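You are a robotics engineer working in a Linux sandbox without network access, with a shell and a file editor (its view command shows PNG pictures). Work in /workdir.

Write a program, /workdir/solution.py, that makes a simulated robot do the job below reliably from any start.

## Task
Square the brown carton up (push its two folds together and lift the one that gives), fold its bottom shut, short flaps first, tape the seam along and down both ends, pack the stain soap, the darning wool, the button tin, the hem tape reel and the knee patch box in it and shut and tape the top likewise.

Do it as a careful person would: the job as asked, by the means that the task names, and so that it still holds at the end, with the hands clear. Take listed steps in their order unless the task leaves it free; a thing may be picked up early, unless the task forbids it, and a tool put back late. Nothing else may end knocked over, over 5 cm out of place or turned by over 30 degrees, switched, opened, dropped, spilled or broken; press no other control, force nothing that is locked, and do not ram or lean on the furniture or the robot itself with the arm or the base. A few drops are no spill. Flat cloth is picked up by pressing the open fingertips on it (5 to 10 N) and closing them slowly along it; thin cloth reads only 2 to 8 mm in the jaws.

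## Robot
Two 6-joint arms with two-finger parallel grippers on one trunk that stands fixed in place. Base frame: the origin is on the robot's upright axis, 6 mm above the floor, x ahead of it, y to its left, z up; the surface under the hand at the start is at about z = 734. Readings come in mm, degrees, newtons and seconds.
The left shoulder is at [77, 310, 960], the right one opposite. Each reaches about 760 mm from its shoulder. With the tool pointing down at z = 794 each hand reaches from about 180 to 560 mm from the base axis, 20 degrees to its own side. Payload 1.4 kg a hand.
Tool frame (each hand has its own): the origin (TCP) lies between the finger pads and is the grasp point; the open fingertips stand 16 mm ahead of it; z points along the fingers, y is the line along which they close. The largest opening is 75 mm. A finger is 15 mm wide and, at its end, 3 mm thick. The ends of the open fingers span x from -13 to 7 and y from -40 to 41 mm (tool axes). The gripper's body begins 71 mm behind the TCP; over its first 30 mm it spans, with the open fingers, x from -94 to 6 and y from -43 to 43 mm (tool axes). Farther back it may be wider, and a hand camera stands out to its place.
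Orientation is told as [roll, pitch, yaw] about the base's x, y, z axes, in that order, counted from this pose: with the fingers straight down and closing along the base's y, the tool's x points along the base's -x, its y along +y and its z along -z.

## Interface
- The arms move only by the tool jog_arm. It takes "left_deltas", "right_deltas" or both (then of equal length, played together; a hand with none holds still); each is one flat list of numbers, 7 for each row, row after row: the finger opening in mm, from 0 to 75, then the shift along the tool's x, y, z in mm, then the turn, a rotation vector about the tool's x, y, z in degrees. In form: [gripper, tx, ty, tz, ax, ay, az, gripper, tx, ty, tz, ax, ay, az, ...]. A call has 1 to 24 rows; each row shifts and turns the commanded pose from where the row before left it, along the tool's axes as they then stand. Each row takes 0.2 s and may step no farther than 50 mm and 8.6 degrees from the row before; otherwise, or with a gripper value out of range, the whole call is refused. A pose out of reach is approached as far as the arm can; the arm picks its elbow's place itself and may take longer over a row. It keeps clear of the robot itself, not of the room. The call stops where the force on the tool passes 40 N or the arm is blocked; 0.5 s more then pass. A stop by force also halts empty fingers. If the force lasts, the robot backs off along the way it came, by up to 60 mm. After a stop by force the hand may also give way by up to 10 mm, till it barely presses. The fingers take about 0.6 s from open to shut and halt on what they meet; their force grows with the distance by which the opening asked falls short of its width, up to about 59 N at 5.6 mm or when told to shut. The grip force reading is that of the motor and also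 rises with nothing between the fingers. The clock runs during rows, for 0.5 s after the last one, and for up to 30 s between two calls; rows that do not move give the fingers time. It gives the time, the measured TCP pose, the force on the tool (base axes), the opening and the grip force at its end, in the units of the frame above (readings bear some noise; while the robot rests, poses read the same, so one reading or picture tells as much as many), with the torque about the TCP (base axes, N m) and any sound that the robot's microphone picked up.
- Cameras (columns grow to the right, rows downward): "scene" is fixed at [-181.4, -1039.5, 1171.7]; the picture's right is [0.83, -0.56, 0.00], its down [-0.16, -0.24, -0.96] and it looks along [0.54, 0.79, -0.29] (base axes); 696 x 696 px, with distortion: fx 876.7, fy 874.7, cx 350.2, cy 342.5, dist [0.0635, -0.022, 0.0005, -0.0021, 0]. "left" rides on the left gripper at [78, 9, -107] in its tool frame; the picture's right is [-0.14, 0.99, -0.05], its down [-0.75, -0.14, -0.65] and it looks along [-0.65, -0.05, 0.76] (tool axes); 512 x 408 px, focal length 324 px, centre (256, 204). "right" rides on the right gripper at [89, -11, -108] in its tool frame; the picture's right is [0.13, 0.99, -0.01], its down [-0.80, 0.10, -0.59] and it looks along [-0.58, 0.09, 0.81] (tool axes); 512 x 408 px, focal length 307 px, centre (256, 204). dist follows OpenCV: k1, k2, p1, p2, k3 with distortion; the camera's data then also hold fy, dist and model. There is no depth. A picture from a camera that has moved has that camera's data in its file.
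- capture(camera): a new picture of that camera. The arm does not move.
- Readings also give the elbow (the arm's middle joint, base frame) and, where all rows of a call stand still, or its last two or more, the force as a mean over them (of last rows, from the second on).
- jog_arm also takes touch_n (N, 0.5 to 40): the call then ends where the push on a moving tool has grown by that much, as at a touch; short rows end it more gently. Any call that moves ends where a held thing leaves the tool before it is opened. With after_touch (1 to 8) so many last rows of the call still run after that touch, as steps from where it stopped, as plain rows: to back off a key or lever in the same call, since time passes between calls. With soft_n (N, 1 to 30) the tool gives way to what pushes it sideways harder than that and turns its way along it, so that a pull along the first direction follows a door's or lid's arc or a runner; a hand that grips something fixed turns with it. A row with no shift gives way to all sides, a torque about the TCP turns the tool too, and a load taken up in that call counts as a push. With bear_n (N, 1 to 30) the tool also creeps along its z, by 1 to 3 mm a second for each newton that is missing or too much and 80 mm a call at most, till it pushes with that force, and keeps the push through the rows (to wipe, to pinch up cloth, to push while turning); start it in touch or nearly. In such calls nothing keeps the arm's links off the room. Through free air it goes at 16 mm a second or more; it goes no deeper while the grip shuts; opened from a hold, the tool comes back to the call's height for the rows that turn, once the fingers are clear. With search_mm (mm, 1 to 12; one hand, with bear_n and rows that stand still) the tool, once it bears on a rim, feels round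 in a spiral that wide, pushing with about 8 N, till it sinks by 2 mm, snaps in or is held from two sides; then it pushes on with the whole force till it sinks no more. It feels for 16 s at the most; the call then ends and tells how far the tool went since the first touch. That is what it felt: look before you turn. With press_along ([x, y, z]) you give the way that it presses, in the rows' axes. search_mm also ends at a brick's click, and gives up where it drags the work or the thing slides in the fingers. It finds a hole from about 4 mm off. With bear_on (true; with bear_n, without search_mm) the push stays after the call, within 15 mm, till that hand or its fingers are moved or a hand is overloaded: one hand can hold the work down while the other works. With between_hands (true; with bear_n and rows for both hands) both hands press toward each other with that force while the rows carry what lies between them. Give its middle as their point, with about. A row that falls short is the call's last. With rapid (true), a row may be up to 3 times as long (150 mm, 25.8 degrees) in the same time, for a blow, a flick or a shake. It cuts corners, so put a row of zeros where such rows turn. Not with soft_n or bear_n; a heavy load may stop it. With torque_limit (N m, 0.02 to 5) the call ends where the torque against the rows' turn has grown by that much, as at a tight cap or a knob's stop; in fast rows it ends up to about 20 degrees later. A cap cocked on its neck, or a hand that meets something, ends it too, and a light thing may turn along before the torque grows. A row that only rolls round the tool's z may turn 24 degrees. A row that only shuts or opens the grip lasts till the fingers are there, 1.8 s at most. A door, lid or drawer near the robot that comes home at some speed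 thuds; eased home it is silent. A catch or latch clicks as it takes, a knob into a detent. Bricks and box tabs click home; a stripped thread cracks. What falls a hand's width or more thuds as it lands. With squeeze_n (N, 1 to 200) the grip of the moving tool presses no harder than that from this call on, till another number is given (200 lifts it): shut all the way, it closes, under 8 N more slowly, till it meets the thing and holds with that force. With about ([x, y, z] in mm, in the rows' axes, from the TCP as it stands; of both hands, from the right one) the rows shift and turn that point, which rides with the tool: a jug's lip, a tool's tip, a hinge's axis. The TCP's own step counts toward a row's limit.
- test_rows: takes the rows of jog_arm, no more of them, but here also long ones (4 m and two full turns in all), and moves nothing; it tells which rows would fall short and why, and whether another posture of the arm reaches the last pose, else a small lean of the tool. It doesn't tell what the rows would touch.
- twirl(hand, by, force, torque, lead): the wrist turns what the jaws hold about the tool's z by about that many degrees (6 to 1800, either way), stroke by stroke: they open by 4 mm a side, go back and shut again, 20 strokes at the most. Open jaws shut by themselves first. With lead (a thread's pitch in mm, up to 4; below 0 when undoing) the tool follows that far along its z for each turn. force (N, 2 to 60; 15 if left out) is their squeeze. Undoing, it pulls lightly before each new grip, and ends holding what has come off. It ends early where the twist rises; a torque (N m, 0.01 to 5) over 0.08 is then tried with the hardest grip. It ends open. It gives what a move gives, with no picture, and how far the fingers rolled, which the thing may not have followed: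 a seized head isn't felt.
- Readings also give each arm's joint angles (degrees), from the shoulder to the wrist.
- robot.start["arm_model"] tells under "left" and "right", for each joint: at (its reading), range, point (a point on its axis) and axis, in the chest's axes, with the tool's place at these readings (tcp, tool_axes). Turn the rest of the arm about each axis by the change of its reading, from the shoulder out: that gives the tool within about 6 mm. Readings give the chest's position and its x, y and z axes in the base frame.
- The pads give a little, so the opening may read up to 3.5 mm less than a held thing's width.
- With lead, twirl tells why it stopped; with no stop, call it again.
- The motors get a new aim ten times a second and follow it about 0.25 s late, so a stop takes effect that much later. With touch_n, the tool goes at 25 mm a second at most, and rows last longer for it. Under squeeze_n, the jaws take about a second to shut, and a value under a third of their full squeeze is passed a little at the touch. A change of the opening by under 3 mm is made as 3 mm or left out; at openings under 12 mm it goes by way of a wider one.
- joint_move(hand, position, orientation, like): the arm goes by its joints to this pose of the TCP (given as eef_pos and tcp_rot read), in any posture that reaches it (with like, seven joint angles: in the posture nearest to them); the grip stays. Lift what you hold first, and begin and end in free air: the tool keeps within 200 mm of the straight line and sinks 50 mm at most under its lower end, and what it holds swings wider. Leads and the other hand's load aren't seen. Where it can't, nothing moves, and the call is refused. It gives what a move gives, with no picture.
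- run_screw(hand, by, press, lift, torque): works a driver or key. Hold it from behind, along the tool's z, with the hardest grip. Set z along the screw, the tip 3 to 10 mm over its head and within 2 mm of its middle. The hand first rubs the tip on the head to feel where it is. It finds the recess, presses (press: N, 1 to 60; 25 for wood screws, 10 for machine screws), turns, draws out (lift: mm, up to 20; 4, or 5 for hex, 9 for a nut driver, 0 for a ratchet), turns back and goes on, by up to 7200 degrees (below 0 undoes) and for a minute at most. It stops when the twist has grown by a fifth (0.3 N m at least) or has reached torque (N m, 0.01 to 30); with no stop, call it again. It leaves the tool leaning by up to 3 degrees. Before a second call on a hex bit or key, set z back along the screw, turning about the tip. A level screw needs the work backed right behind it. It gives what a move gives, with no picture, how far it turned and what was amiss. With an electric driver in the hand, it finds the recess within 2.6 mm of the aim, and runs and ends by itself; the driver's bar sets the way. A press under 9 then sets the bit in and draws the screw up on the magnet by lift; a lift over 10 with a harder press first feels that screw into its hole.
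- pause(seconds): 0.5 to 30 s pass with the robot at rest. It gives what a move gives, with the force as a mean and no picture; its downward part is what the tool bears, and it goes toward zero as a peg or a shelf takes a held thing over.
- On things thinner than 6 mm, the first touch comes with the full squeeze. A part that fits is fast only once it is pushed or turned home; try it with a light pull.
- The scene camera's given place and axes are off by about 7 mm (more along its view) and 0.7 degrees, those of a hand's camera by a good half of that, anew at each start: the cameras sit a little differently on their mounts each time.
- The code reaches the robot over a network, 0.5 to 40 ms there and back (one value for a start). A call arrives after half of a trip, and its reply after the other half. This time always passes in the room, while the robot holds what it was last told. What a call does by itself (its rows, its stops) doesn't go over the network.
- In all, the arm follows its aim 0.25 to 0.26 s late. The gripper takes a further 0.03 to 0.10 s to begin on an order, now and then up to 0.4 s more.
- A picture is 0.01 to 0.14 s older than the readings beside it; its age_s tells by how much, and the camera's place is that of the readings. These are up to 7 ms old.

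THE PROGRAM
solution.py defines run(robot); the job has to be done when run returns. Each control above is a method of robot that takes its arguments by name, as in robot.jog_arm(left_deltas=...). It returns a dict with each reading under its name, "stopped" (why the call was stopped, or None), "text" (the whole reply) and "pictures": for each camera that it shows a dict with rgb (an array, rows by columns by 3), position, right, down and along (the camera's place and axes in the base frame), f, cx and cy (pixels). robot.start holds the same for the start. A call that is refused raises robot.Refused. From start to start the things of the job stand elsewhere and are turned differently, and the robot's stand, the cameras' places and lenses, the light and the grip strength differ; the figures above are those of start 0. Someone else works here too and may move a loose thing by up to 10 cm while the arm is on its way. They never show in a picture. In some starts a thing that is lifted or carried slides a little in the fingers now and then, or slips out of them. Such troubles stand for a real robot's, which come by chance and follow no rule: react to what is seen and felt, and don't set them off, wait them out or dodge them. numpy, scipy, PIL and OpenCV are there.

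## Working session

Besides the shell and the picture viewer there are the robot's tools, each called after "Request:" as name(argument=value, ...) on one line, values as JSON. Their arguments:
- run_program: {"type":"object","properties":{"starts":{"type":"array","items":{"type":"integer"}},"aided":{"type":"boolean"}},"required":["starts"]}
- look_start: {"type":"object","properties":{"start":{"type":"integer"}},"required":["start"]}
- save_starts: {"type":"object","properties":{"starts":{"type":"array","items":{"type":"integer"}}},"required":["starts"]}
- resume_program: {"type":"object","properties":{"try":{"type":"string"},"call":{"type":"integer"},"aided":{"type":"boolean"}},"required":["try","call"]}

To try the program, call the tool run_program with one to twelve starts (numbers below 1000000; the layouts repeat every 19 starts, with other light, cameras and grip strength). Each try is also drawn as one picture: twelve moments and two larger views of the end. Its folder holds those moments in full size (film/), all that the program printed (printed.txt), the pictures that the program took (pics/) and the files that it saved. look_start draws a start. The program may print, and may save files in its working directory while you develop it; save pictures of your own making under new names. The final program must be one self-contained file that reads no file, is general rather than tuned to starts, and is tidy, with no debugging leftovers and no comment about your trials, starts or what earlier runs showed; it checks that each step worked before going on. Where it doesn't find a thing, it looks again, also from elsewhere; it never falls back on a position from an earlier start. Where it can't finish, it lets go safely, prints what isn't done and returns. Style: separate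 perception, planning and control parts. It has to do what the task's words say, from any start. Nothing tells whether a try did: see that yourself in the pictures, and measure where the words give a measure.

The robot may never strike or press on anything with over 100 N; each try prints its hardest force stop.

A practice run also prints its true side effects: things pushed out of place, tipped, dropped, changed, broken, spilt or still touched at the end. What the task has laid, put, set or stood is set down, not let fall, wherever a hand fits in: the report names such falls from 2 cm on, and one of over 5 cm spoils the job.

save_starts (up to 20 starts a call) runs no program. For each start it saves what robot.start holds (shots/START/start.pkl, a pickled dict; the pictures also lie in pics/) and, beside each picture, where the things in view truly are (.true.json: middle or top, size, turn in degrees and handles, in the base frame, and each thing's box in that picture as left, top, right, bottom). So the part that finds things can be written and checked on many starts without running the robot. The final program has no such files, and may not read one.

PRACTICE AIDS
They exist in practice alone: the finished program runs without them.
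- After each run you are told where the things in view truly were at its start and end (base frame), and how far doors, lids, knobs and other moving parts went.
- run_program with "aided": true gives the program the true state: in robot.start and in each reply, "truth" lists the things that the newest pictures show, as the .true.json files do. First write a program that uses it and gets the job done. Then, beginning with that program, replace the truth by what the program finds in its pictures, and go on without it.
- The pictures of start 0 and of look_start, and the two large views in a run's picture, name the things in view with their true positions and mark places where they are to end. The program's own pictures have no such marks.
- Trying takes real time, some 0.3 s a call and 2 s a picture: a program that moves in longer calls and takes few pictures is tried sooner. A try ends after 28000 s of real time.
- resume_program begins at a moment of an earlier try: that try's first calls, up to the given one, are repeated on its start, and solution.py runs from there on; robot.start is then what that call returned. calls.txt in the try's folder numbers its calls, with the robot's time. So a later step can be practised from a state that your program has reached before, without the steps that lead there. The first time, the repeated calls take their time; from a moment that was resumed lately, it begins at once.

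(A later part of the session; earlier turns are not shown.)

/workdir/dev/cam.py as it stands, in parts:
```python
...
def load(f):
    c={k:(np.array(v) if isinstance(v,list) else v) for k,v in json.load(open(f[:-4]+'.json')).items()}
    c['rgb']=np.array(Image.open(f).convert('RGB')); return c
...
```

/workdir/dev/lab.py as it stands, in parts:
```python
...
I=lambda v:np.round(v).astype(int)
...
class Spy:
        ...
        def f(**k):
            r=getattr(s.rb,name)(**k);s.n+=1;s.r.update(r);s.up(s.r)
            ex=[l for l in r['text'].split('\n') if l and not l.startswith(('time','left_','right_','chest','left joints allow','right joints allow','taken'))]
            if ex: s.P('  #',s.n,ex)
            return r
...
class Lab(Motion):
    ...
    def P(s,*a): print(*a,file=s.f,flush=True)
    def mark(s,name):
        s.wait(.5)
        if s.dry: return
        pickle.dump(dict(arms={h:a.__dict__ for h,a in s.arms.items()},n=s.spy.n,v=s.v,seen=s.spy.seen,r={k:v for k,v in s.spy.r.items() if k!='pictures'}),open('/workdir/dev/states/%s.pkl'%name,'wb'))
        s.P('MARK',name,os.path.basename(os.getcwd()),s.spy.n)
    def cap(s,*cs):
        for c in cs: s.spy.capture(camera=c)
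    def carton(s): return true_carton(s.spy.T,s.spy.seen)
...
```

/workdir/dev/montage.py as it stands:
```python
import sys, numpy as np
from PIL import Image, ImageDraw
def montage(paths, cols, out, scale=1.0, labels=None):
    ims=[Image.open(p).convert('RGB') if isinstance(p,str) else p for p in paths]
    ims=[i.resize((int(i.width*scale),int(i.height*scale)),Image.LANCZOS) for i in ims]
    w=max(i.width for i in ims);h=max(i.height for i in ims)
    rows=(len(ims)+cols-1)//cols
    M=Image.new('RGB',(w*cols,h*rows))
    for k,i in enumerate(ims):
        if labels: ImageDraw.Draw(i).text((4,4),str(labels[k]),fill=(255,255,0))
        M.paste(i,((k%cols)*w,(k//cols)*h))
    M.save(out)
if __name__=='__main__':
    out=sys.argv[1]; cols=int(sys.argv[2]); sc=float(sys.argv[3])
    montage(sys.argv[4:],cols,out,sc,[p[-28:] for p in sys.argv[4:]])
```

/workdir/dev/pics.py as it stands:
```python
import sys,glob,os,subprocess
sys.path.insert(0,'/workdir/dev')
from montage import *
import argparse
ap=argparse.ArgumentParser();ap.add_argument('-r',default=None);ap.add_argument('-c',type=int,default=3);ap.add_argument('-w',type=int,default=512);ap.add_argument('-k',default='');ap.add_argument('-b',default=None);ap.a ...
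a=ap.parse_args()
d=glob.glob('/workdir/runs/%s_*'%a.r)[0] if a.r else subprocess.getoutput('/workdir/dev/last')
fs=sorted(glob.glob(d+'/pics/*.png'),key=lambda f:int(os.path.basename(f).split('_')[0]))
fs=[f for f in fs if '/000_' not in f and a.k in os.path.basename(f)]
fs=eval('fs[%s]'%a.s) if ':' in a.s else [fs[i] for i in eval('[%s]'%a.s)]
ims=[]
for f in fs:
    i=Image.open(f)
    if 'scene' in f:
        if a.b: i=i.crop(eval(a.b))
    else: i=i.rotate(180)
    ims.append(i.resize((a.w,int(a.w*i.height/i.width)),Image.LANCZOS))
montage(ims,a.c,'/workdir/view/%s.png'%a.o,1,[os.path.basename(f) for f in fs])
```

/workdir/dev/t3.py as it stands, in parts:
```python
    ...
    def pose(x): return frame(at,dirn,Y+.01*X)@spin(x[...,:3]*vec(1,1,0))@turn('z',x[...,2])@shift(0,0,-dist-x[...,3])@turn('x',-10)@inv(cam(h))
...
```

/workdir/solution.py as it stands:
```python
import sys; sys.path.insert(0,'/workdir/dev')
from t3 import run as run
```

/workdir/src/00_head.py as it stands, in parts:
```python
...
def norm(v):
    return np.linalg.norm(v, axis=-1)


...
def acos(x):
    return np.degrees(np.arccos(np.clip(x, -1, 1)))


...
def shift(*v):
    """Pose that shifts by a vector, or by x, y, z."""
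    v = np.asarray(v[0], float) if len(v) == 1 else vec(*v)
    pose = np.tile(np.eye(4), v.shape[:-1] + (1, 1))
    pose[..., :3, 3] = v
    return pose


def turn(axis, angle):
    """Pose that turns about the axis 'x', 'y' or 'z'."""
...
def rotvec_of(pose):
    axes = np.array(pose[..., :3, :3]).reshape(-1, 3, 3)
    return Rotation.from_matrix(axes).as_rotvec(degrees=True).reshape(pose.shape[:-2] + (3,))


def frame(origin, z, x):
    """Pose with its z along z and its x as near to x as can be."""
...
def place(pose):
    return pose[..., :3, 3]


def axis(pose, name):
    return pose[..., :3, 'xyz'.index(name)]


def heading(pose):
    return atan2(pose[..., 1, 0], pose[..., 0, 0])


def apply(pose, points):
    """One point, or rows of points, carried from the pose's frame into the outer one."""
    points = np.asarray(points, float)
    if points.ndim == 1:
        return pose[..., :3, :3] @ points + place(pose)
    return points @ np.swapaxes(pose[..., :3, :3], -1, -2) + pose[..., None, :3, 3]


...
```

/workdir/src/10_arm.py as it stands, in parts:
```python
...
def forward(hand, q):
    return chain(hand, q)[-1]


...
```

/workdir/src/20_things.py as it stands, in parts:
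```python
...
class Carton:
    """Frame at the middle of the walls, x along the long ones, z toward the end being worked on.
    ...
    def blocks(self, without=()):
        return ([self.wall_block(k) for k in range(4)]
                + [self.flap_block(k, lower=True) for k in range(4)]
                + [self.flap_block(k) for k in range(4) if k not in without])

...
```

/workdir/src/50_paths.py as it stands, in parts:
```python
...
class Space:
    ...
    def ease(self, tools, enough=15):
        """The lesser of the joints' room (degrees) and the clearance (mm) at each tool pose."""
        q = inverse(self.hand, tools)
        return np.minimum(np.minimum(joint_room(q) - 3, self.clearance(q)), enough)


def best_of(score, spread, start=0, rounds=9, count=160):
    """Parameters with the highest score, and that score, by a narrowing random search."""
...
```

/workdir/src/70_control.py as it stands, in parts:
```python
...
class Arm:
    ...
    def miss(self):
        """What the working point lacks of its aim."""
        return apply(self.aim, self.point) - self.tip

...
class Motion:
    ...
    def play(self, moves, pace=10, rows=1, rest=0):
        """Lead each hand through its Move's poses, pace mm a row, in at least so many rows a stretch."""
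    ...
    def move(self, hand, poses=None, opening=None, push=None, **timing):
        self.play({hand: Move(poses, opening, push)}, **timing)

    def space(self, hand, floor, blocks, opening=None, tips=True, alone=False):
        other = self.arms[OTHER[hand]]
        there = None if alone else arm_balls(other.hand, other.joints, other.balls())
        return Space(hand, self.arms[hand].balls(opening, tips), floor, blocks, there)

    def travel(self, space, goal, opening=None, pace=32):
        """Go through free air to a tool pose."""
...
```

View /workdir/view/a.png

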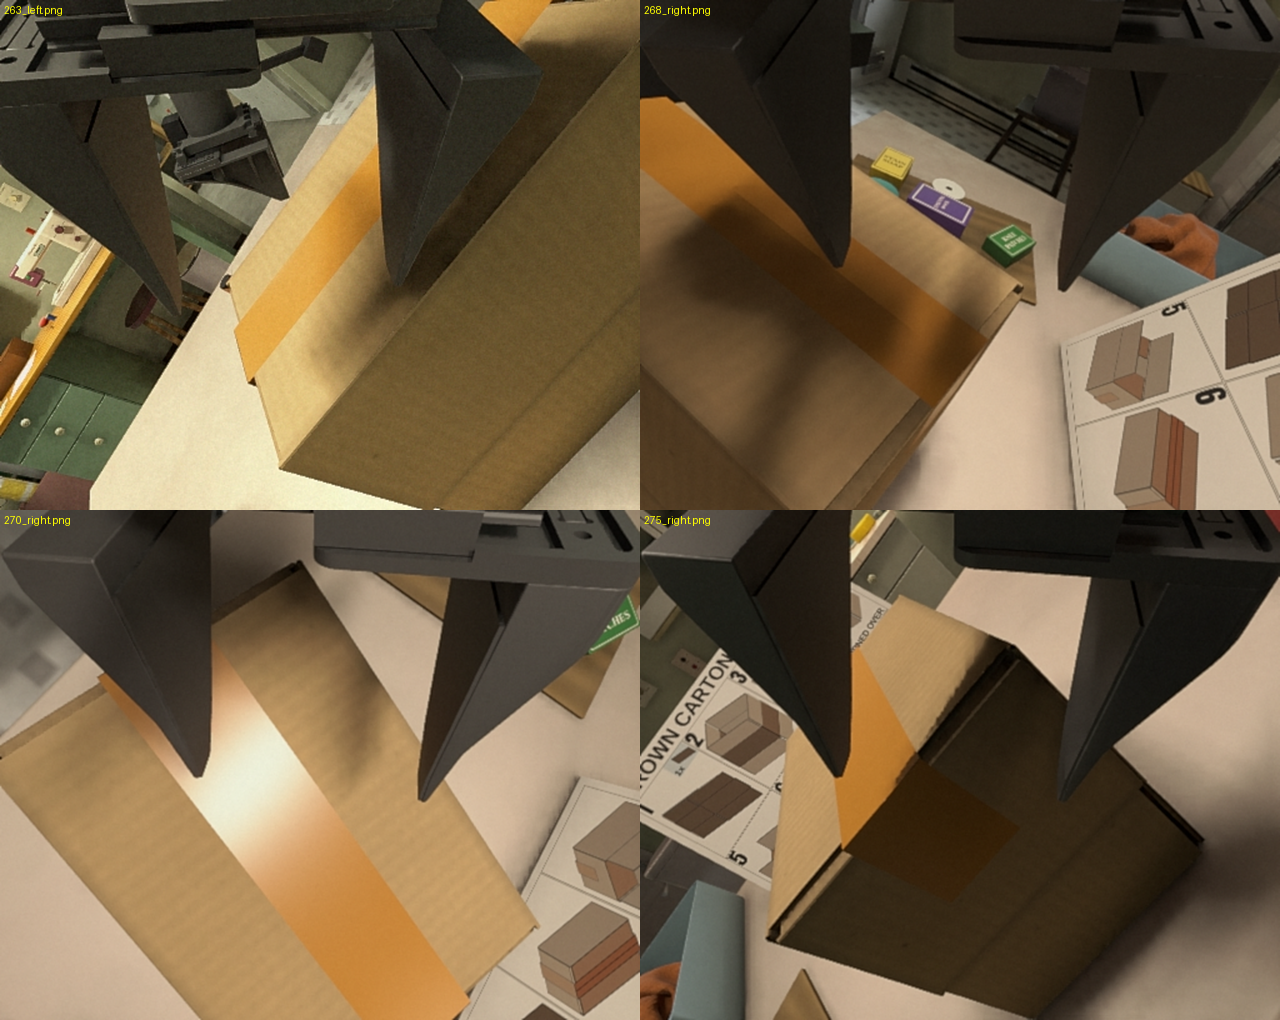

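```bash
cd /workdir
python3 - <<'E'
import json
for s in (7,3):
  T={}
  for c in ['scene','left','right']:
    for t in json.load(open(f'/workdir/shots/{s}/pics/000_{c}.true.json'))['things']: T.setdefault(t['name'],t)
  for k,v in T.items():
    if 'carton' in k and 'top flap' not in k and (s==7 or 'flap' not in k): print({a:b for a,b in v.items() if a not in('box','tilt','shut','open','unit')})
E
cat dev/e8.py; ls runs; tail -30 runs/007_start7/log.txt runs/008_start7/log.txt | cut -c1-220
```

```text
{'name': 'brown carton', 'centre': [497.0, -123.0, 749.0], 'size': [220.0, 101.0, 4.0], 'yaw': -88.0, 'foot_top_z': [748.0, 751.0]}
{'name': 'brown carton inside', 'top': [452.0, -125.0, 826.0], 'size': [208.0, 138.0], 'yaw': -88.0}
{'name': 'brown carton left bottom flap', 'centre': [411.0, -91.0, 756.0], 'handles': [[382.0, -116.0, 757.0]], 'moves': 'turns', 'axis': [0.03, -1.0, 0.03], 'pivot': [449.0, -90.0, 756.0], 'now': 0.0, 'shut_open': [90.0, 0.0]}
{'name': 'brown carton front bottom flap', 'centre': [408.0, -126.0, 749.0], 'handles': [[377.0, -91.0, 749.0]], 'moves': 'turns', 'axis': [-0.03, 1.0, 0.0], 'pivot': [446.0, -125.0, 749.0], 'now': 0.0, 'shut_open': [90.0, 0.0]}
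{'name': 'brown carton left wall', 'centre': [495.0, -88.0, 756.0], 'moves': 'turns', 'axis': [-1.0, -0.03, 0.0], 'pivot': [498.0, -163.0, 757.0], 'now': 2.0, 'shut_open': [90.0, 0.0]}
{'name': 'brown carton back bottom flap', 'centre': [413.0, -276.0, 759.0], 'handles': [[384.0, -312.0, 759.0]], 'moves': 'turns', 'axis': [0.03, -1.0, 0.0], 'pivot': [451.0, -275.0, 759.0], 'now': 0.0, 'shut_open': [90.0, 0.0]}
{'name': 'brown carton right bottom flap', 'centre': [418.0, -311.0, 752.0], 'handles': [[387.0, -288.0, 751.0]], 'moves': 'turns', 'axis': [-0.03, 1.0, -0.03], 'pivot': [456.0, -310.0, 752.0], 'now': -0.0, 'shut_open': [90.0, 0.0]}
{'name': 'brown carton back wall', 'centre': [502.0, -273.0, 759.0], 'moves': 'turns', 'axis': [-1.0, -0.03, 0.0], 'pivot': [505.0, -383.0, 757.0], 'now': 178.0, 'shut_open': [90.0, 0.0]}
{'name': 'brown carton right wall', 'centre': [503.0, -308.0, 752.0], 'moves': 'turns', 'axis': [-1.0, -0.03, 0.0], 'pivot': [500.0, -233.0, 751.0], 'now': 2.0, 'shut_open': [90.0, 0.0]}
{'name': 'brown carton', 'centre': [419.0, -223.0, 738.0], 'size': [220.0, 101.0, 4.0], 'yaw': -99.0, 'foot_top_z': [736.0, 740.0]}
{'name': 'brown carton inside', 'top': [375.0, -216.0, 815.0], 'size': [208.0, 138.0], 'yaw': -99.0}
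{'name': 'brown carton back wall', 'centre': [395.0, -371.0, 747.0], 'moves': 'turns', 'axis': [-0.99, 0.16, 0.0], 'pivot': [377.0, -479.0, 745.0], 'now': 178.0, 'shut_open': [90.0, 0.0]}
{'name': 'brown carton left wall', 'centre': [425.0, -188.0, 745.0], 'moves': 'turns', 'axis': [-0.99, 0.16, 0.0], 'pivot': [413.0, -262.0, 746.0], 'now': 2.0, 'shut_open': [90.0, 0.0]}
from plan import *
def run(robot):
    b=Bot(robot,'open');tz=748;h='right'
    def pose(a,out=0,g=0):
        P=V(np.interp(a,[0,60],[586,365]),-203,tz+np.interp(a,[0,10,55,63],[0,14,14,-2]))
        pit=np.interp(a,[0,60,90],[28,72,80]);R=ry(pit)@rx(-90)@TZ
        H=P+ry(a)@V(-176,0,153)
        return H-ry(pit if g==0 or a else 0)@X*55-out*X,R,g
    b.go(right=(pose(0,45)[0],ry(33)@rx(-90)@TZ,60),left=lean('left',V(330,80,930),V(1,-1,-1.5),-Z,75),joint=True)
    b.go(right=pose(0,0,60),step=10,hold=1);b.show('at');b.cap('scene');b.ang()
    b.go(right=pose(0),n=3,hold=2);b.show('shut');b.ang()
    for a0,a1 in((0,54),(54,66),(66,90)):
        b.play({h:[pose(a) for a in range(a0+2,a1+1,2)]});b.show(a1,h);b.cap('scene');b.ang()
    b.mark('stoodheld')
    b.go(right=pose(90,0,40),hold=2);b.ang()
    b.go(right=(pose(90)[0]+50*Z,ry(68)@rx(-90)@TZ),step=8);b.cap('scene','left');b.ang()
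    b.mark('stood')
    b.save()
002_start0
003_start0
004_start7
005_start7
006_start7
007_start7
008_start7
009_start7
010_start7
011_start7
012_start7
013_start7
014_start7
015_start7
016_start7
017_start7
018_start7
019_start7
020_start7
021_start7
022_start7
023_start7
024_start7
025_start7
026_start7
027_start7
028_start7
029_start7
030_start7
031_start7
032_start7
033_start7
034_start7
035_start7
036_start7
037_start7
038_start7
039_start7
040_start7tail: option used in invalid context -- 3
```

```bash
cd /workdir; cat runs/008_start7/solution.py | tail -2; cat dev/e3.py | head -40; cat runs/008_start7/log.txt runs/008_start7/printed.txt 2>/dev/null| cut -c1-200 | tail -45; grep -n "def lean" -A8 dev/*.py | head -14
```

```text
import sys; sys.path.insert(0,'/workdir/dev')
from e3 import run as run
from bot import *
def run(robot):
    b=Bot(robot,'gave'); c,u,v=[b.vars[k] for k in 'cuv']
    for h in HANDS: b.aim[h]=b.cmd[h]; b.vars['f'][h]=np.zeros(6); b.ff[h]*=0
    L=lambda p: lean('left',p,u*.7-Z+.4*v,-v,0); R=lambda p: lean('right',p,-u*.7-Z+.4*v,-v,0)
    pl,Rl=b.pose('left');pr,Rr=b.pose('right')
    b.go(left=(pl+10*u,Rl),right=(pr-10*u,Rr),step=8); b.ang()
    b.go(left=(pl+0*u-55*Z,Rl),step=8); b.ang()
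    for k in range(1,7):
        b.go(right=R(pr+k*15*u+16*Rr[:,2]),left=(pl-8*k*u-55*Z,Rl),step=8); b.ang(k)
    for k in range(3):
        b.call('pause',seconds=3+5*k); b.ang()
    b.go(left=([350,200,900],RR([0,0,0])),right=([330,-330,950],RR([0,0,0])),joint=True)
    b.cap('right','scene'); b.ang()
    for n,t in b.T().items():
        if 'wall' in n or 'bottom' in n: b.P(t)
    b.mark('open')
    b.save()
resumed 23.6 23.6 [ 0.1 -0.1 -0.1]
19  t26 W 135 135 | botLRFB 0 -0 1 0 | top 1 0 1 0 | [465.0, -189.0, 787.0] -90.0 20
20  t28 W 122 122 | botLRFB 0 -0 1 0 | top 1 0 1 0 | [467.0, -184.0, 762.0] -92.0 6
21 1 t29 W 112 112 | botLRFB 0 -0 1 0 | top 1 0 1 0 | [462.0, -183.0, 760.0] -91.0 6
22 2 t30 W 103 103 | botLRFB 0 -0 1 0 | top 1 0 1 0 | [462.0, -183.0, 759.0] -91.0 5
23 3 t31 W 92 92 | botLRFB 0 -0 1 0 | top 1 0 1 0 | [460.0, -182.0, 756.0] -90.0 4
24 4 t32 W 83 83 | botLRFB 0 -0 1 0 | top 1 0 1 0 | [460.0, -185.0, 751.0] -90.0 1
25 5 t33 W 83 83 | botLRFB 0 -0 1 0 | top 1 0 1 0 | [460.0, -185.0, 749.0] -90.0 0
26 6 t34 W 83 83 | botLRFB 0 -0 1 0 | top 1 0 1 0 | [460.0, -185.0, 749.0] -90.0 0
27  t38 W 83 83 | botLRFB 0 -0 1 0 | top 1 0 1 0 | [460.0, -185.0, 749.0] -90.0 0
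28  t46 W 83 83 | botLRFB 0 -0 1 0 | top 1 0 1 0 | [460.0, -185.0, 749.0] -90.0 0
29  t60 W 83 83 | botLRFB 0 -0 1 0 | top 1 0 1 0 | [460.0, -185.0, 749.0] -90.0 0
32  t63 W 83 83 | botLRFB 0 -0 1 0 | top 1 0 1 0 | [460.0, -185.0, 749.0] -90.0 0
{'name': 'brown carton right bottom flap', 'centre': [375.0, -307.0, 825.0], 'handles': [[346.0, -304.0, 802.0]], 'moves': 'turns', 'axis': [0.0, 0.13, -0.99], 'pivot': [414.0, -307.0, 825.0], 'now': 
{'name': 'brown carton back bottom flap', 'centre': [371.0, -205.0, 902.0], 'handles': [[342.0, -240.0, 902.0]], 'moves': 'turns', 'axis': [0.0, -1.0, 0.0], 'pivot': [409.0, -204.0, 902.0], 'now': 0.2
{'name': 'brown carton right wall', 'centre': [460.0, -307.0, 826.0], 'moves': 'turns', 'axis': [-1.0, 0.0, 0.0], 'pivot': [460.0, -295.0, 751.0], 'now': 82.7, 'shut_open': [90.0, 0.0]}
{'name': 'brown carton back wall', 'centre': [460.0, -204.0, 902.0], 'moves': 'turns', 'axis': [-1.0, 0.0, 0.0], 'pivot': [460.0, -314.0, 900.0], 'now': 97.3, 'shut_open': [90.0, 0.0]}
{'name': 'brown carton front bottom flap', 'centre': [371.0, -186.0, 750.0], 'handles': [[341.0, -150.0, 751.0]], 'moves': 'turns', 'axis': [0.0, 1.0, 0.0], 'pivot': [409.0, -186.0, 749.0], 'now': 1.2
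{'name': 'brown carton left bottom flap', 'centre': [375.0, -83.0, 826.0], 'handles': [[345.0, -86.0, 850.0]], 'moves': 'turns', 'axis': [0.0, -0.13, 0.99], 'pivot': [413.0, -83.0, 826.0], 'now': 0.0,
{'name': 'brown carton left wall', 'centre': [460.0, -83.0, 826.0], 'moves': 'turns', 'axis': [-1.0, 0.0, 0.0], 'pivot': [460.0, -94.0, 900.0], 'now': 82.7, 'shut_open': [90.0, 0.0]}
MARK open 008_start7 33
dev/bot.py:9:def lean(h,p,z,x,g=None,m=8,off=(0,0,16)):
dev/bot.py-10-    R0_=tool(z,x);rad=unit((np.asarray(p,float)-BASE[h])*V(1,1,0));ax=unit(np.cross(R0_[:,2],rad))
dev/bot.py-11-    for a in range(0,90):
dev/bot.py-12-        t=tip(p,rv2m(ax*a)@R0_,g,off)
dev/bot.py-13-        if margin(h,*t[:2])>=m: return t
dev/bot.py-14-    raise ValueError(('unreachable',h,p,ik(h,*tip(p,R0_,g,off)[:2])))
dev/bot.py-15-class Bot:
dev/bot.py-16-    def __init__(s,robot,name=None):
dev/bot.py-17-        s.robot=robot; s.r=dict(robot.start); s.log=[]; s.n=0; s.dry=type(robot).__name__=='Dry'
```

```bash
cd /workdir; cat > dev/q1.py <<'E'
from t3 import *
def lying(O,th): return Carton(O@shift(110+75*cos(th),0,BOARD+75*sin(th))@turn('x',90),th)
def items(b): return [Block(shift(t['centre'])@turn('z',t['yaw']),np.array(t['size'])/2) for n,t in b.spy.seen.items() if n in('stain soap','darning wool','button tin','hem tape reel','knee patch box','goods board')]
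def square(b,slide=60,G=45,lam=18):
    c=b.carton();O=c.pose@turn('x',-90)@shift(-110-75*cos(c.corner),0,0);O=shift(*place(O)[:2],b.tz)@turn('z',heading(O));L,R=b.L,b.R;u=axis(O,'x');v=axis(O,'y');B=items(b)+b.gun+b.fixed[1:]
    at=lambda th:O@shift(np.interp(th,[35,80],[0,slide]),0,0)
    down=frame(0*Z,-Z,-Y)
    def left(x,th,off=0,up=0): th=np.asarray(th,float);return at(th)@shift(-3-off,0,2+up)@turn('y',-np.interp(th,[55,100],[30,54]))@down@turn('y',x[...,None,0])@shift(-TIP)
    inner=TIP+Y*(G/2+1.5)*np.sign(axis(down,'y')@-X)
    def right(x,th,off=0,up=0): th=np.asarray(th,float);return at(th)@shift(220+150*cos(th)+off-(G+1.5)/cos(lam)+np.interp(th,[0,100,135],[0,3,12]),0,7+150*sin(th)+up)@turn('y',lam)@down@turn('y',x[...,None,0])@shift(-inner)
    S=np.array([2,40,70,90,108]);sl=b.space('left',b.tz,B,0,tips=False,alone=True);sl.carried=sl.carried[sl.carried[:,2]<-30]
    xl,s=best_of(lambda x:sl.ease(left(x,S)).min(1)-.1*abs(x[:,0]),[20]);b.P('left',xl,s)
    sr=b.space('right',b.tz,B,G,tips=False,alone=True);xr,s=best_of(lambda x:sr.ease(right(x,np.r_[S,135])).min(1)-.1*abs(x[:,0]),[20]);b.P('right',xr,s)
    b.travel(b.space('left',b.tz,B+c.blocks()),left(xl,[2],15,30)[0],0);b.travel(b.space('right',b.tz,B+c.blocks()),right(xr,[2],15,30)[0],G);R.point=inner
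    def st(tag):
        if b.dry: return b.st(tag,*HANDS)
        c=b.carton();M=inv(O)@c.pose;f=lambda a:I(apply(inv(O),a.tip))
        b.P(b.spy.n,tag,'th %.1f'%c.corner,'fold',I(apply(M,(-110-75*cos(c.corner),-75*sin(c.corner),0))),'rot',I(rotvec_of(M@turn('x',-90))),'L',f(L),I(O[:3,:3].T@L.force),'R',f(R),I(O[:3,:3].T@R.force),'miss',I(O[:3,:3].T@R.miss),'D %.1f'%norm(R.tip-L.tip))
    def go(th,H,V,Vl=8,off=0,up=0,side=0,**k): b.play(dict(left=Move(left(xl,[th],off),None,H*u-Vl*Z),right=Move(right(xr,[th],off,up),None,-H*u-V*Z+side*v)),**{'pace':6,'rows':3,**k});st('%.0f H%.0f V%.0f'%(th,H,V))
    go(2,0,2,3,15,3);go(2,3,2,3,0,3);b.cap('scene','left','right');go(2,8,2,5,0,3);go(2,14,1,8,0,3)
    go(12,16,2.5);go(26,18,4)
    D=norm(R.tip-L.tip)
    for H in range(20,37,2):
        go(26,H,H*.2+1)
        if norm(R.tip-L.tip)<D-6: break
    b.cap('scene');b.mark('gave')
    rho=lambda th:150*sin(th)/(185+150*cos(th));T=min(8,H*(sin(26)-rho(26)*cos(26))-1.5*cos(26))
    for th in(32,39,47,56,66,77,88,98,108):
        H=(T+1.5*cos(th))/(sin(th)-rho(th)*cos(th));go(th,H,rho(th)*H+1.5,Vl=5);T+=.15*R.miss@(Z*cos(th)-u*sin(th))
    b.cap('scene');V=T/(.2*sin(th)-cos(th));go(th,.2*V,V,Vl=0)
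    b.move('left',L.aim@shift(0,0,-60),push=0*Z);b.travel(b.space('left',b.tz,B+lying(at(th),th).blocks()),forward('left',vec(-15,-25,10,70,0,0)));st('left gone')
    for th in(116,124,132,137):
        V=T/(.2*sin(th)-cos(th));b.move('right',right(xr,[th]),push=-V*(Z+.2*u),pace=6,rows=3);st('%.0f V%.0f'%(th,V));T+=.1*R.miss@(Z*cos(th)-u*sin(th))
    b.cap('scene');A=np.array([125,115,105,95,85,75]);b.move('right',right(xr,A),push=-(Z+.25*u)*V*vec(.85,.7,.5,.2,0,0)[:,None],pace=6);b.move('right',right(xr,[75],10,30));st('back');R.point=TIP;b.cap('scene');b.mark('open2')
def run(robot):
    b=Lab(robot);square(b)
E
python3 dev/lab.py q1 7 | cut -c1-150; dev/use q1
```

```text
left [0.] 15.0
right [-7.2] 14.275907081849715
4 2 H0 V2 L [492   5 750] q [-23  64 -28  40 -27 -29] R [ 504 -349  763] q [-16  58 -22  53  19 -16]
5 2 H3 V2 L [493 -10 750] q [-25  66 -32  41 -26 -30] R [ 504 -334  763] q [-14  57 -20  51  19 -14]
9 2 H8 V2 L [493 -10 750] q [-25  66 -32  41 -26 -30] R [ 504 -334  763] q [-14  57 -20  51  19 -14]
10 2 H14 V1 L [493 -10 750] q [-25  66 -32  41 -26 -30] R [ 504 -334  763] q [-14  57 -20  51  19 -14]
11 12 H16 V2 L [493 -10 750] q [-25  66 -32  41 -26 -30] R [ 504 -331  786] q [-14  54 -20  54  19 -14]
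12 26 H18 V4 L [493 -10 750] q [-25  66 -32  41 -26 -30] R [ 503 -320  821] q [-12  50 -22  59  19 -12]
13 26 H20 V5 L [493 -10 750] q [-25  66 -32  41 -26 -30] R [ 503 -320  821] q [-12  50 -22  59  19 -12]
16 32 H16 V6 L [493 -10 750] q [-25  66 -32  41 -26 -30] R [ 503 -312  834] q [-11  49 -23  60  19 -12]
17 39 H-11 V-2 L [493 -16 750] q [-26  66 -33  41 -26 -31] R [ 503 -307  849] q [-11  48 -24  63  19 -11]
18 47 H-2 V1 L [493 -26 750] q [-27  68 -36  42 -26 -32] R [ 503 -304  865] q [-10  47 -26  65  19 -10]
19 56 H-1 V1 L [494 -38 750] q [-28  69 -38  43 -26 -33] R [ 502 -298  879] q [-10  46 -28  68  19 -10]
20 66 H-1 V1 L [494 -52 750] q [-27  69 -35  36 -31 -35] R [ 502 -288  892] q [ -8  45 -29  70  19  -9]
21 77 H-1 V1 L [495 -66 750] q [-27  69 -32  29 -35 -37] R [ 502 -276  901] q [ -7  44 -29  70  19  -7]
22 88 H-0 V1 L [495 -70 750] q [-27  69 -27  21 -40 -39] R [ 501 -252  905] q [ -4  43 -28  69  19  -4]
23 98 H-0 V1 L [495 -70 750] q [-26  69 -23  13 -45 -41] R [ 500 -226  904] q [ -1  42 -26  67  18   0]
24 108 H-0 V1 L [495 -70 750] q [-25  69 -22  11 -46 -41] R [ 499 -203  898] q [  2  42 -24  65  18   3]
26 108 H0 V1 L [495 -70 750] q [-25  69 -22  11 -46 -41] R [ 499 -203  898] q [  2  42 -24  65  18   3]
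28 left gone L [ 297  236 1089] q [-15 -25  10  70   0   0] R [ 499 -203  898] q [  2  42 -24  65  18   3]
29 116 V1 L [ 297  236 1089] q [-15 -25  10  70   0   0] R [ 499 -186  890] q [  4  42 -22  62  18   5]
30 124 V0 L [ 297  236 1089] q [-15 -25  10  70   0   0] R [ 498 -170  879] q [  6  42 -20  59  17   7]
31 132 V-0 L [ 297  236 1089] q [-15 -25  10  70   0   0] R [ 498 -155  866] q [  8  43 -19  56  17   9]
32 137 V-1 L [ 297  236 1089] q [-15 -25  10  70   0   0] R [ 497 -147  857] q [  9  43 -18  54  17  10]
36 back L [ 297  236 1089] q [-15 -25  10  70   0   0] R [ 502 -289  930] q [ -8  46 -38  78  19  -9]
```

Request:
run_program(starts=[7], aided=true)

```text
start 7: the program crashed; ended at 30 s after 20 calls; force stops 0; side effects: parcel is still touched; parcel right is still touched; parcel left is still touched; picture: runs/041_start7/film.png
truly, at the start (base frame, mm): brown carton middle [497.0, -123.0, 749.0], turned -88.0 degrees; stain soap middle [374.0, 167.0, 768.0], turned 13.0 degrees; brown carton inside top [452.0, -125.0, 826.0], turned -88.0 degrees; darning wool middle [472.0, 114.0, 774.0], turned 96.0 degrees; button tin middle [396.0, 86.0, 767.0], turned 166.0 degrees; hem tape reel middle [459.0, 180.0, 768.0], turned -138.0 degrees; knee patch box middle [573.0, 154.0, 765.0], turned 73.0 degrees; brown carton left bottom flap middle [411.0, -91.0, 756.0], turned to 0.0 degrees (shut 90.0, open 0.0); brown carton front bottom flap middle [408.0, -126.0, 749.0], turned to 0.0 degrees (shut 90.0, open 0.0); brown carton left wall middle [495.0, -88.0, 756.0], turned to 2.0 degrees (shut 90.0, open 0.0); brown carton back bottom flap middle [413.0, -276.0, 759.0], turned to 0.0 degrees (shut 90.0, open 0.0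); brown carton right bottom flap middle [418.0, -311.0, 752.0], turned to -0.0 degrees (shut 90.0, open 0.0); brown carton back wall middle [502.0, -273.0, 759.0], turned to 178.0 degrees (shut 90.0, open 0.0); brown carton left top flap middle [580.0, -85.0, 756.0], turned to 0.0 degrees (shut 90.0, open 0.0); brown carton front top flap middle [585.0, -120.0, 749.0], turned to 0.0 degrees (shut 90.0, open 0.0); brown carton right wall middle [503.0, -308.0, 752.0], turned to 2.0 degrees (shut 90.0, open 0.0)
truly, at the end (base frame, mm): brown carton middle [498.0, -118.0, 765.0], turned -88.0 degrees; stain soap middle [374.0, 167.0, 768.0], turned 13.0 degrees; brown carton inside top [453.0, -108.0, 841.0], turned -88.0 degrees; darning wool middle [472.0, 114.0, 774.0], turned 96.0 degrees; button tin middle [396.0, 86.0, 767.0], turned 166.0 degrees; hem tape reel middle [459.0, 180.0, 768.0], turned -138.0 degrees; knee patch box middle [573.0, 154.0, 765.0], turned 73.0 degrees; brown carton right wall middle [505.0, -300.0, 795.0], turned to 2.0 degrees (shut 90.0, open 0.0); brown carton left wall middle [496.0, -82.0, 767.0], turned to 2.0 degrees (shut 90.0, open 0.0); brown carton back wall middle [504.0, -264.0, 796.0], turned to 178.0 degrees (shut 90.0, open 0.0); brown carton right bottom flap middle [420.0, -303.0, 795.0], turned to -0.0 degrees (shut 90.0, open 0.0); brown carton left bottom flap middle [411.0, -85.0, 767.0], turned to 0.0 degrees (shut 90.0, open 0.0); brown carton right top flap middle [590.0, -297.0, 795.0], turned to -0.0 degrees (shut 90.0, open 0.0); brown carton back bottom flap middle [415.0, -268.0, 796.0], turned to 0.0 degrees (shut 90.0, open 0.0); brown carton left top flap middle [581.0, -78.0, 767.0], turned to 0.0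 degrees (shut 90.0, open 0.0); goods board middle [474.0, 135.0, 751.0], turned -74.0 degrees
truly, parts that move: brown carton left bottom flap turns from 90 (shut) to 0 (open) degrees: 0 at the start, 0 to 0 on the way, 0 at the end; brown carton front bottom flap turns from 90 (shut) to 0 (open) degrees: 0 at the start, 0 to 0 on the way, 0 at the end; brown carton left wall turns from 90 (shut) to 0 (open) degrees: 2 at the start, 2 to 2.1 on the way, 2 at the end; brown carton back bottom flap turns from 90 (shut) to 0 (open) degrees: 0 at the start, 0 to 0 on the way, 0 at the end; brown carton right bottom flap turns from 90 (shut) to 0 (open) degrees: -0 at the start, -0 to -0 on the way, -0 at the end; brown carton back wall turns from 90 (shut) to 0 (open) degrees: 178 at the start, 178 to 178 on the way, 178 at the end; brown carton left top flap turns from 90 (shut) to 0 (open) degrees: 0 at the start, 0 to 0 on the way, 0 at the end; brown carton front top flap turns from 90 (shut) to 0 (open) degrees: 0 at the start, 0 to 0 on the way, 0 at the end
Traceback (most recent call last):
  File "/workdir/dev/q1.py", line 36, in run
    b=Lab(robot);square(b)
                 ~~~~~~^^^
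  File "/workdir/dev/q1.py", line 24, in square
    go(26,H,H*.2+1)
    ~~^^^^^^^^^^^^^
  File "/workdir/dev/q1.py", line 19, in go
    def go(th,H,V,Vl=8,off=0,up=0,side=0,**k): b.play(dict(left=Move(left(xl,[th],off),None,H*u-Vl*Z),right=Move(right(xr,[th],off,up),None,-H*u-V*Z+side*v)),**{'pace':6,'rows':3,**k});st('%.0f H%.0f V%.0f'%(th,H,V))
                                               ~~~~~~^^^^^^^^^^^^^^^^^^^^^^^^^^^^^^^^^^^^^^^^^^^^^^^^^^^^^^^^^^^^^^^^^^^^^^^^^^^^^^^^^^^^^^^^^^^^^^^^^^^^^^^^^^^^^^^^^^^^^^^^^^^^^^^^^^^
  File "/workdir/src/70_control.py", line 132, in play
    raise Trouble(f"a move was cut short ({reply['stopped'] or 'out of reach'})")
lab.Trouble: a move was cut short (stopped in row 3 (right hand): the arm was blocked (hand on something outside); the commanded pose is now the measured one)
```

```bash
cd /workdir; cat $(dev/last)/log.txt | tr -s ' '; python3 dev/pics.py -b 130,170,490,480 -w 400 -c 4
```

```text
left [0.] 15.0
right [-7.2] 14.275907081849715
4 2 H0 V2 th 2.0 fold [0 0 4] rot [0 0 0] L [-23 -5 -5] [ 0 0 -3] R [336 -2 12] [0 0 0] miss [0 2 3] D 360.3
5 2 H3 V2 th 2.0 fold [-4 1 4] rot [0 0 0] L [-3 -6 -4] [ 2 0 -1] R [321 -3 10] [-3 0 -2] miss [0 3 5] D 324.6
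9 2 H8 V2 th 2.0 fold [-4 1 4] rot [0 0 0] L [-2 -7 -3] [ 7 0 -3] R [320 -2 11] [-8 0 -1] miss [1 2 4] D 322.8
10 2 H14 V1 th 2.0 fold [-4 0 4] rot [0 0 0] L [-1 -9 -4] [12 0 -5] R [319 -3 11] [-13 0 1] miss [3 3 5] D 319.9
11 12 H16 V2 th 2.0 fold [-4 1 3] rot [ 0 -3 0] L [ 0 -9 -4] [14 0 -5] R [317 -1 27] [-16 -1 -1] miss [ 1 1 11] D 319.3
12 26 H18 V4 th 2.0 fold [-4 0 3] rot [ 0 -8 0] L [ 0 -9 -3] [16 0 -5] R [312 1 62] [-19 0 -3] miss [-5 -1 11] D 319.2
13 26 H20 V5 th 2.0 fold [-4 0 3] rot [ 0 -8 0] L [-1 -9 -4] [18 0 -5] R [312 1 62] [-21 0 -4] miss [-5 -1 11] D 319.1
14 26 H22 V5 th 2.0 fold [-4 0 3] rot [ 0 -8 0] L [ 0 -9 -3] [20 0 -5] R [311 2 62] [-22 0 -4] miss [-4 -2 10] D 317.7
15 26 H24 V6 th 2.0 fold [-4 0 3] rot [ 0 -8 0] L [ 0 -10 -3] [22 0 -5] R [310 2 62] [-24 -1 -4] miss [-4 -2 10] D 317.1
16 26 H26 V6 th 2.0 fold [-5 0 4] rot [ 0 -8 0] L [ 1 -10 -3] [24 0 -4] R [310 2 62] [-26 -1 -4] miss [-4 -2 10] D 316.4
17 26 H28 V7 th 2.0 fold [-5 1 4] rot [ 0 -8 0] L [ 1 -11 -4] [26 0 -4] R [309 2 63] [-28 -1 -4] miss [-3 -2 10] D 315.8
18 26 H30 V7 th 2.0 fold [-5 1 4] rot [ 0 -8 0] L [ 2 -11 -3] [27 0 -4] R [309 2 63] [-30 -1 -4] miss [-2 -2 10] D 314.4
19 26 H32 V7 th 2.0 fold [-5 1 4] rot [ 0 -8 0] L [ 2 -11 -4] [29 0 -4] R [309 2 63] [-32 -1 -4] miss [-2 -2 10] D 314.6
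 # 20 ['stops so far: 1', 'stopped in row 3 (right hand): the arm was blocked (hand on something outside); the commanded pose is now the measured one']
```

View /workdir/view/a.png

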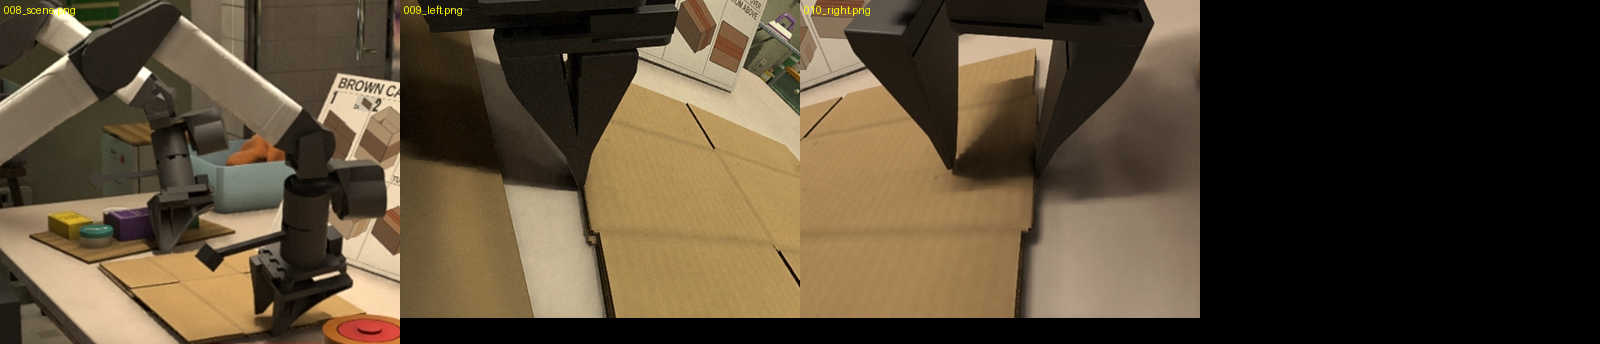

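```bash
cd /workdir; for r in 005 006 007; do echo == $r; tail -1 runs/${r}_start7/solution.py; cat runs/${r}_start7/log.txt runs/${r}_start7/printed.txt 2>/dev/null| cut -c1-190 | sed 's/| botLRFB.*top [^|]*|/|/' | tail -22; done; cat dev/e2.py; cat dev/e1.py
```

```text
== 005
from e2 import run as run
2 down L tip [494   0 748] q [-25  50   4   1 -20 -39] R tip [ 505 -405  750] q [-26  62 -23  50  39 -22]
3 push L tip [494   0 748] q [-25  51   4   1 -20 -39] R tip [ 508 -373  750] q [-22  56 -12  39  37 -15]
7 arc10 R tip [ 504 -365  759] q [-21  55 -12  41  37 -15]
8 arc20 R tip [ 507 -363  782] q [-21  52 -12  43  36 -14]
9 arc30 R tip [ 510 -360  802] q [-20  48 -11  43  35 -13]
10 arc40 R tip [ 512 -356  820] q [-19  45 -10  43  33 -11]
11 arc50 R tip [ 515 -351  835] q [-18  42  -9  43  31  -9]
12 arc60 R tip [ 528 -345  851] q [-16  39  -8  39  29  -7]
13 arc70 R tip [ 538 -338  863] q [-14  36  -6  36  27  -4]
14 arc80 R tip [ 550 -331  872] q [-12  35  -4  32  24  -1]
15 arc90 R tip [ 563 -324  881] q [-10  33  -3  28  21   1]
== 006
from e2 import run as run
4 push L tip [485   1 749] dp [-7  2  0] dr [0 1 0] F [-3  7  6] op 0.0 R tip [ 503 -362  751] dp [-3 11  1] dr [1 1 0] F [ 4 -6 -1] op 0.0
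4  t10 W 2 2 | [497.0, -105.0, 749.0] -88.0 0
5 lift L tip [489  -2 749] dp [-4 -1  0] dr [0 0 0] F [-2  5  2] op 0.0 R tip [ 501 -362  786] dp [-4  8 -7] dr [1 1 0] F [ 1 -5 -3] op 0.0
5  t13 W 2 2 | [496.0, -107.0, 760.0] -88.0 5
MARK lift 006_start7 6
7 9 L tip [489  -3 750] dp [-4 -2  1] dr [0 0 0] F [-2  9  3] op 0.0 R tip [ 501 -361  787] dp [-5  9 -6] dr [2 1 0] F [ 1 -8 -3] op 0.0
7  t15 W 2 2 | [496.0, -107.0, 760.0] -88.0 6
8 12 L tip [489  -4 751] dp [-4 -3  1] dr [-1  0  0] F [ 0 11  1] op 0.0 R tip [ 500 -360  788] dp [-5 10 -5] dr [2 2 0] F [  1 -11  -3] op 0.0
8  t16 W 2 2 | [496.0, -107.0, 760.0] -88.0 6
9 15 L tip [489  -6 751] dp [-4 -4  2] dr [-1  0  0] F [-1 13  0] op 0.0 R tip [ 501 -359  791] dp [-4 11 -3] dr [2 2 0] F [ -2 -12  -1] op 0.0
9  t17 W 2 2 | [496.0, -108.0, 761.0] -88.0 6
10 18 L tip [489  -6 752] dp [-4 -5  3] dr [-1  0  0] F [-2 17  1] op 0.0 R tip [ 501 -358  791] dp [-4 12 -2] dr [2 2 0] F [  2 -15   0] op 0.0
10  t18 W 2 2 | [496.0, -108.0, 761.0] -88.0 6
11 21 L tip [489  -7 753] dp [-4 -6  3] dr [-1  0  0] F [-2 20  0] op 0.0 R tip [ 501 -357  791] dp [-4 13 -2] dr [2 2 0] F [  3 -21  -1] op 0.0
11  t19 W 2 2 | [496.0, -108.0, 761.0] -88.0 6
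12 24 L tip [489  -8 753] dp [-4 -7  4] dr [-1  0  0] F [-3 23  1] op 0.0 R tip [ 501 -356  792] dp [-5 14 -2] dr [3 2 0] F [ -1 -19   1] op 0.0
12  t20 W 2 2 | [496.0, -108.0, 762.0] -88.0 6
13 27 L tip [489  -9 754] dp [-4 -8  4] dr [-1  0 -1] F [-1 24 -1] op 0.0 R tip [ 501 -355  792] dp [-5 15 -1] dr [3 2 1] F [  3 -25   0] op 0.0
13  t22 W 2 2 | [496.0, -108.0, 762.0] -88.0 6
14 30 L tip [ 457 -105  813] dp [ -34 -100   60] dr [-19  -4 -14] F [ 0  8 -2] op 0.0 R tip [ 470 -258  833] dp [-32 108  36] dr [20 12  4] F [ 1 -8  0] op 0.0
14  t23 W 135 135 | [466.0, -190.0, 790.0] -90.0 21
MARK gave 006_start7 18
== 007
from e3 import run as run
Traceback (most recent call last):
  File "/workdir/dev/e3.py", line 3, in run
    b=Bot(robot); c,u,v=[b.vars[k] for k in 'cuv']
                         ~~~~~~^^^
KeyError: 'c'
from bot import *
def run(robot):
    b=Bot(robot); T=b.T()
    c=V(*T['brown carton']['centre']); zt=T['brown carton']['foot_top_z'][0]; c[2]=zt
    u=rz(T['brown carton']['yaw'])[:,0]; v=np.cross(Z,u)
    L=lambda p: lean('left',p,u*.7-Z+.4*v,-v,0); R=lambda p: lean('right',p,-u*.7-Z+.4*v,-v,0)
    b.go(left=L(c-125*u+100*Z),right=R(c+285*u+100*Z),joint=True); 
    b.go(left=L(c-122*u+1*Z),right=R(c+280*u+1*Z),step=15,hold=2,fl=-2*Z); b.show('down'); b.ang()
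    b.go(left=(None,),right=R(c+250*u+2*Z),step=5,hold=2,fr=-u*1); b.show('push'); b.ang()
    b.go(left=(None,),right=(None,),n=5,fr=-u*6,fl=u*6-2*Z); b.show('push'); b.ang()
    o=c-122*u+1*Z;d=unit(u+.12*Z)
    b.vars.update(c=c,u=u,v=v,o=o,d=d)
    b.go(left=(None,),right=R(o+372*d),step=5,fr=-d*6,fl=d*6-1*Z); b.show('lift'); b.ang()
    b.mark('lift')
    for f in range(9,37,3):
        b.go(left=(None,),right=(None,),n=3,fr=-d*f,fl=d*f-1*Z); b.show(f); b.ang()
        if b.r['stopped'] or b.T()['right wall']['now']>10: break
    b.cap('right','left','scene')
    b.mark('gave')
    b.save()
from bot import *
def run(robot):
    b=Bot(robot)
    for h in HANDS:
        b.P(fk(h,b.q(h))[0]-b.pose(h)[0], ik(h,*b.pose(h))[0]-b.q(h))
    h='right'
    for p,r in [([400,-250,900],[0,0,0]),([330,-250,900],[0,0,0]),([330,-350,900],[0,0,0]),([450,-250,900],[0,-30,0]),([400,-250,900],[30,0,0]),([400,-250,900],[0,0,60]),([380,-450,850],[0,0,0])]:
        b.go(right=(p,RR(r),0)); b.show('go',h)
        b.call('pause',seconds=0.5); b.show('pause',h)
        b.call('pause',seconds=1.5); b.show('pause',h)
        b.go(right=(None,)); b.show('zero',h)
    b.P(b.r['text'])
    b.go(right=([380,-450,770],)); b.show('down',h)
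    for z in range(760,715,-5):
        b.go(right=([380,-450,z],),hold=2); b.show('down%d'%z,h)
        if b.r['stopped']: break
        if b.F(h)[2]>22: break
    b.cap('scene')
    for y in range(-445,-400,5):
        b.go(right=([380,y,z],),hold=2); b.show('side%d'%y,h)
    for x in range(385,425,5):
        b.go(right=([x,y,z],),hold=2); b.show('fwd%d'%x,h)
    b.go(right=([380,-450,800],),hold=2); b.show('up',h)
    b.go(right=([380,-450,720],),step=5,kw=dict(touch_n=3)); b.show('touch',h)
    b.go(right=([380,-450,770],),hold=2); b.show('up50',h)
    b.save()
```

```bash
cd /workdir; cat > dev/q2.py <<'E'
from q1 import *
def run(robot):
    b=Lab(robot);L,R=b.L,b.R;down=frame(0*Z,-Z,-Y);first=True
    for ll,lr,zl,zr in((45,5,2,3),(45,20,2,3),(45,35,2,3),(45,50,2,6),(58,5,2,3),(58,50,2,7),(35,5,2,3),(20,5,2,3)):
        c=b.carton();O=c.pose@turn('x',-90)@shift(-110-75*cos(c.corner),0,0);O=shift(*place(O)[:2],b.tz)@turn('z',heading(O));u=axis(O,'x');B=items(b)+b.gun+b.fixed[1:]
        left=lambda off,up:O@shift(-3-off,0,zl+up)@turn('y',-ll)@down@shift(-TIP)
        right=lambda off,up:O@shift(373+off,0,zr+up)@turn('y',lr)@down@turn('y',-10)@shift(-TIP)
        if first: b.travel(b.space('left',b.tz,B+c.blocks()),left(15,30),0);b.travel(b.space('right',b.tz,B+c.blocks()),right(15,30),0);first=False
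        o=[]
        def go(H,up,off=0,Vl=4,**k):
            b.play(dict(left=Move(left(off,0),None,H*u-Vl*Z),right=Move(right(off,up),None,-H*(u+Z*up/370))),**{'pace':8,'rows':3,**k});c=b.carton()
            o.append('%d:%.1f/%.0f'%(H,c.corner,acos(c.pose[2,1])))
        go(0,0,10,2);go(4,0,0,2);z=I([L.tip[2]-b.tz,R.tip[2]-b.tz]);go(14,0);go(22,0);go(22,25);go(22,50)
        b.P((ll,lr,zl,zr),z,*o[1:])
        if b.carton().corner>8: break
        go(12,0);go(0,0);go(0,0,10,1)
E
python3 dev/lab.py q2 7 | tail -2; dev/use q2
```

```text
(45, 20, 2, 3) [-5 11] 4:2.0/0 14:2.0/0 22:2.0/0 22:2.0/0 22:2.0/0
(45, 35, 2, 3) [-5 14] 4:2.0/0 14:2.0/0 22:2.0/0 22:2.0/0 22:2.0/0Traceback (most recent call last):
  File "/workdir/dev/lab.py", line 78, in <module>
    import importlib; getattr(importlib.import_module(sys.argv[1]),(sys.argv[3:] or ['run'])[0])(Dry(sys.argv[2]))
                      ~~~~~~~~~~~~~~~~~~~~~~~~~~~~~~~~~~~~~~~~~~~~~~~~~~~~~~~~~~~~~~~~~~~~~~~~~~^^^^^^^^^^^^^^^^^^
  File "/workdir/dev/q2.py", line 13, in run
    go(0,0,10,2);go(4,0,0,2);z=I([L.tip[2]-b.tz,R.tip[2]-b.tz]);go(14,0);go(22,0);go(22,25);go(22,50)
    ~~^^^^^^^^^^
  File "/workdir/dev/q2.py", line 11, in go
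    b.play(dict(left=Move(left(off,0),None,H*u-Vl*Z),right=Move(right(off,up),None,-H*(u+Z*up/370))),**{'pace':8,'rows':3,**k});c=b.carton()
    ~~~~~~^^^^^^^^^^^^^^^^^^^^^^^^^^^^^^^^^^^^^^^^^^^^^^^^^^^^^^^^^^^^^^^^^^^^^^^^^^^^^^^^^^^^^^^^^^^^^^^^^^^^^^^^^^^^^^^^^^^^^
  File "/workdir/src/70_control.py", line 122, in play
    raise Trouble(f'the {hand} arm cannot reach')
lab.Trouble: the right arm cannot reach
```

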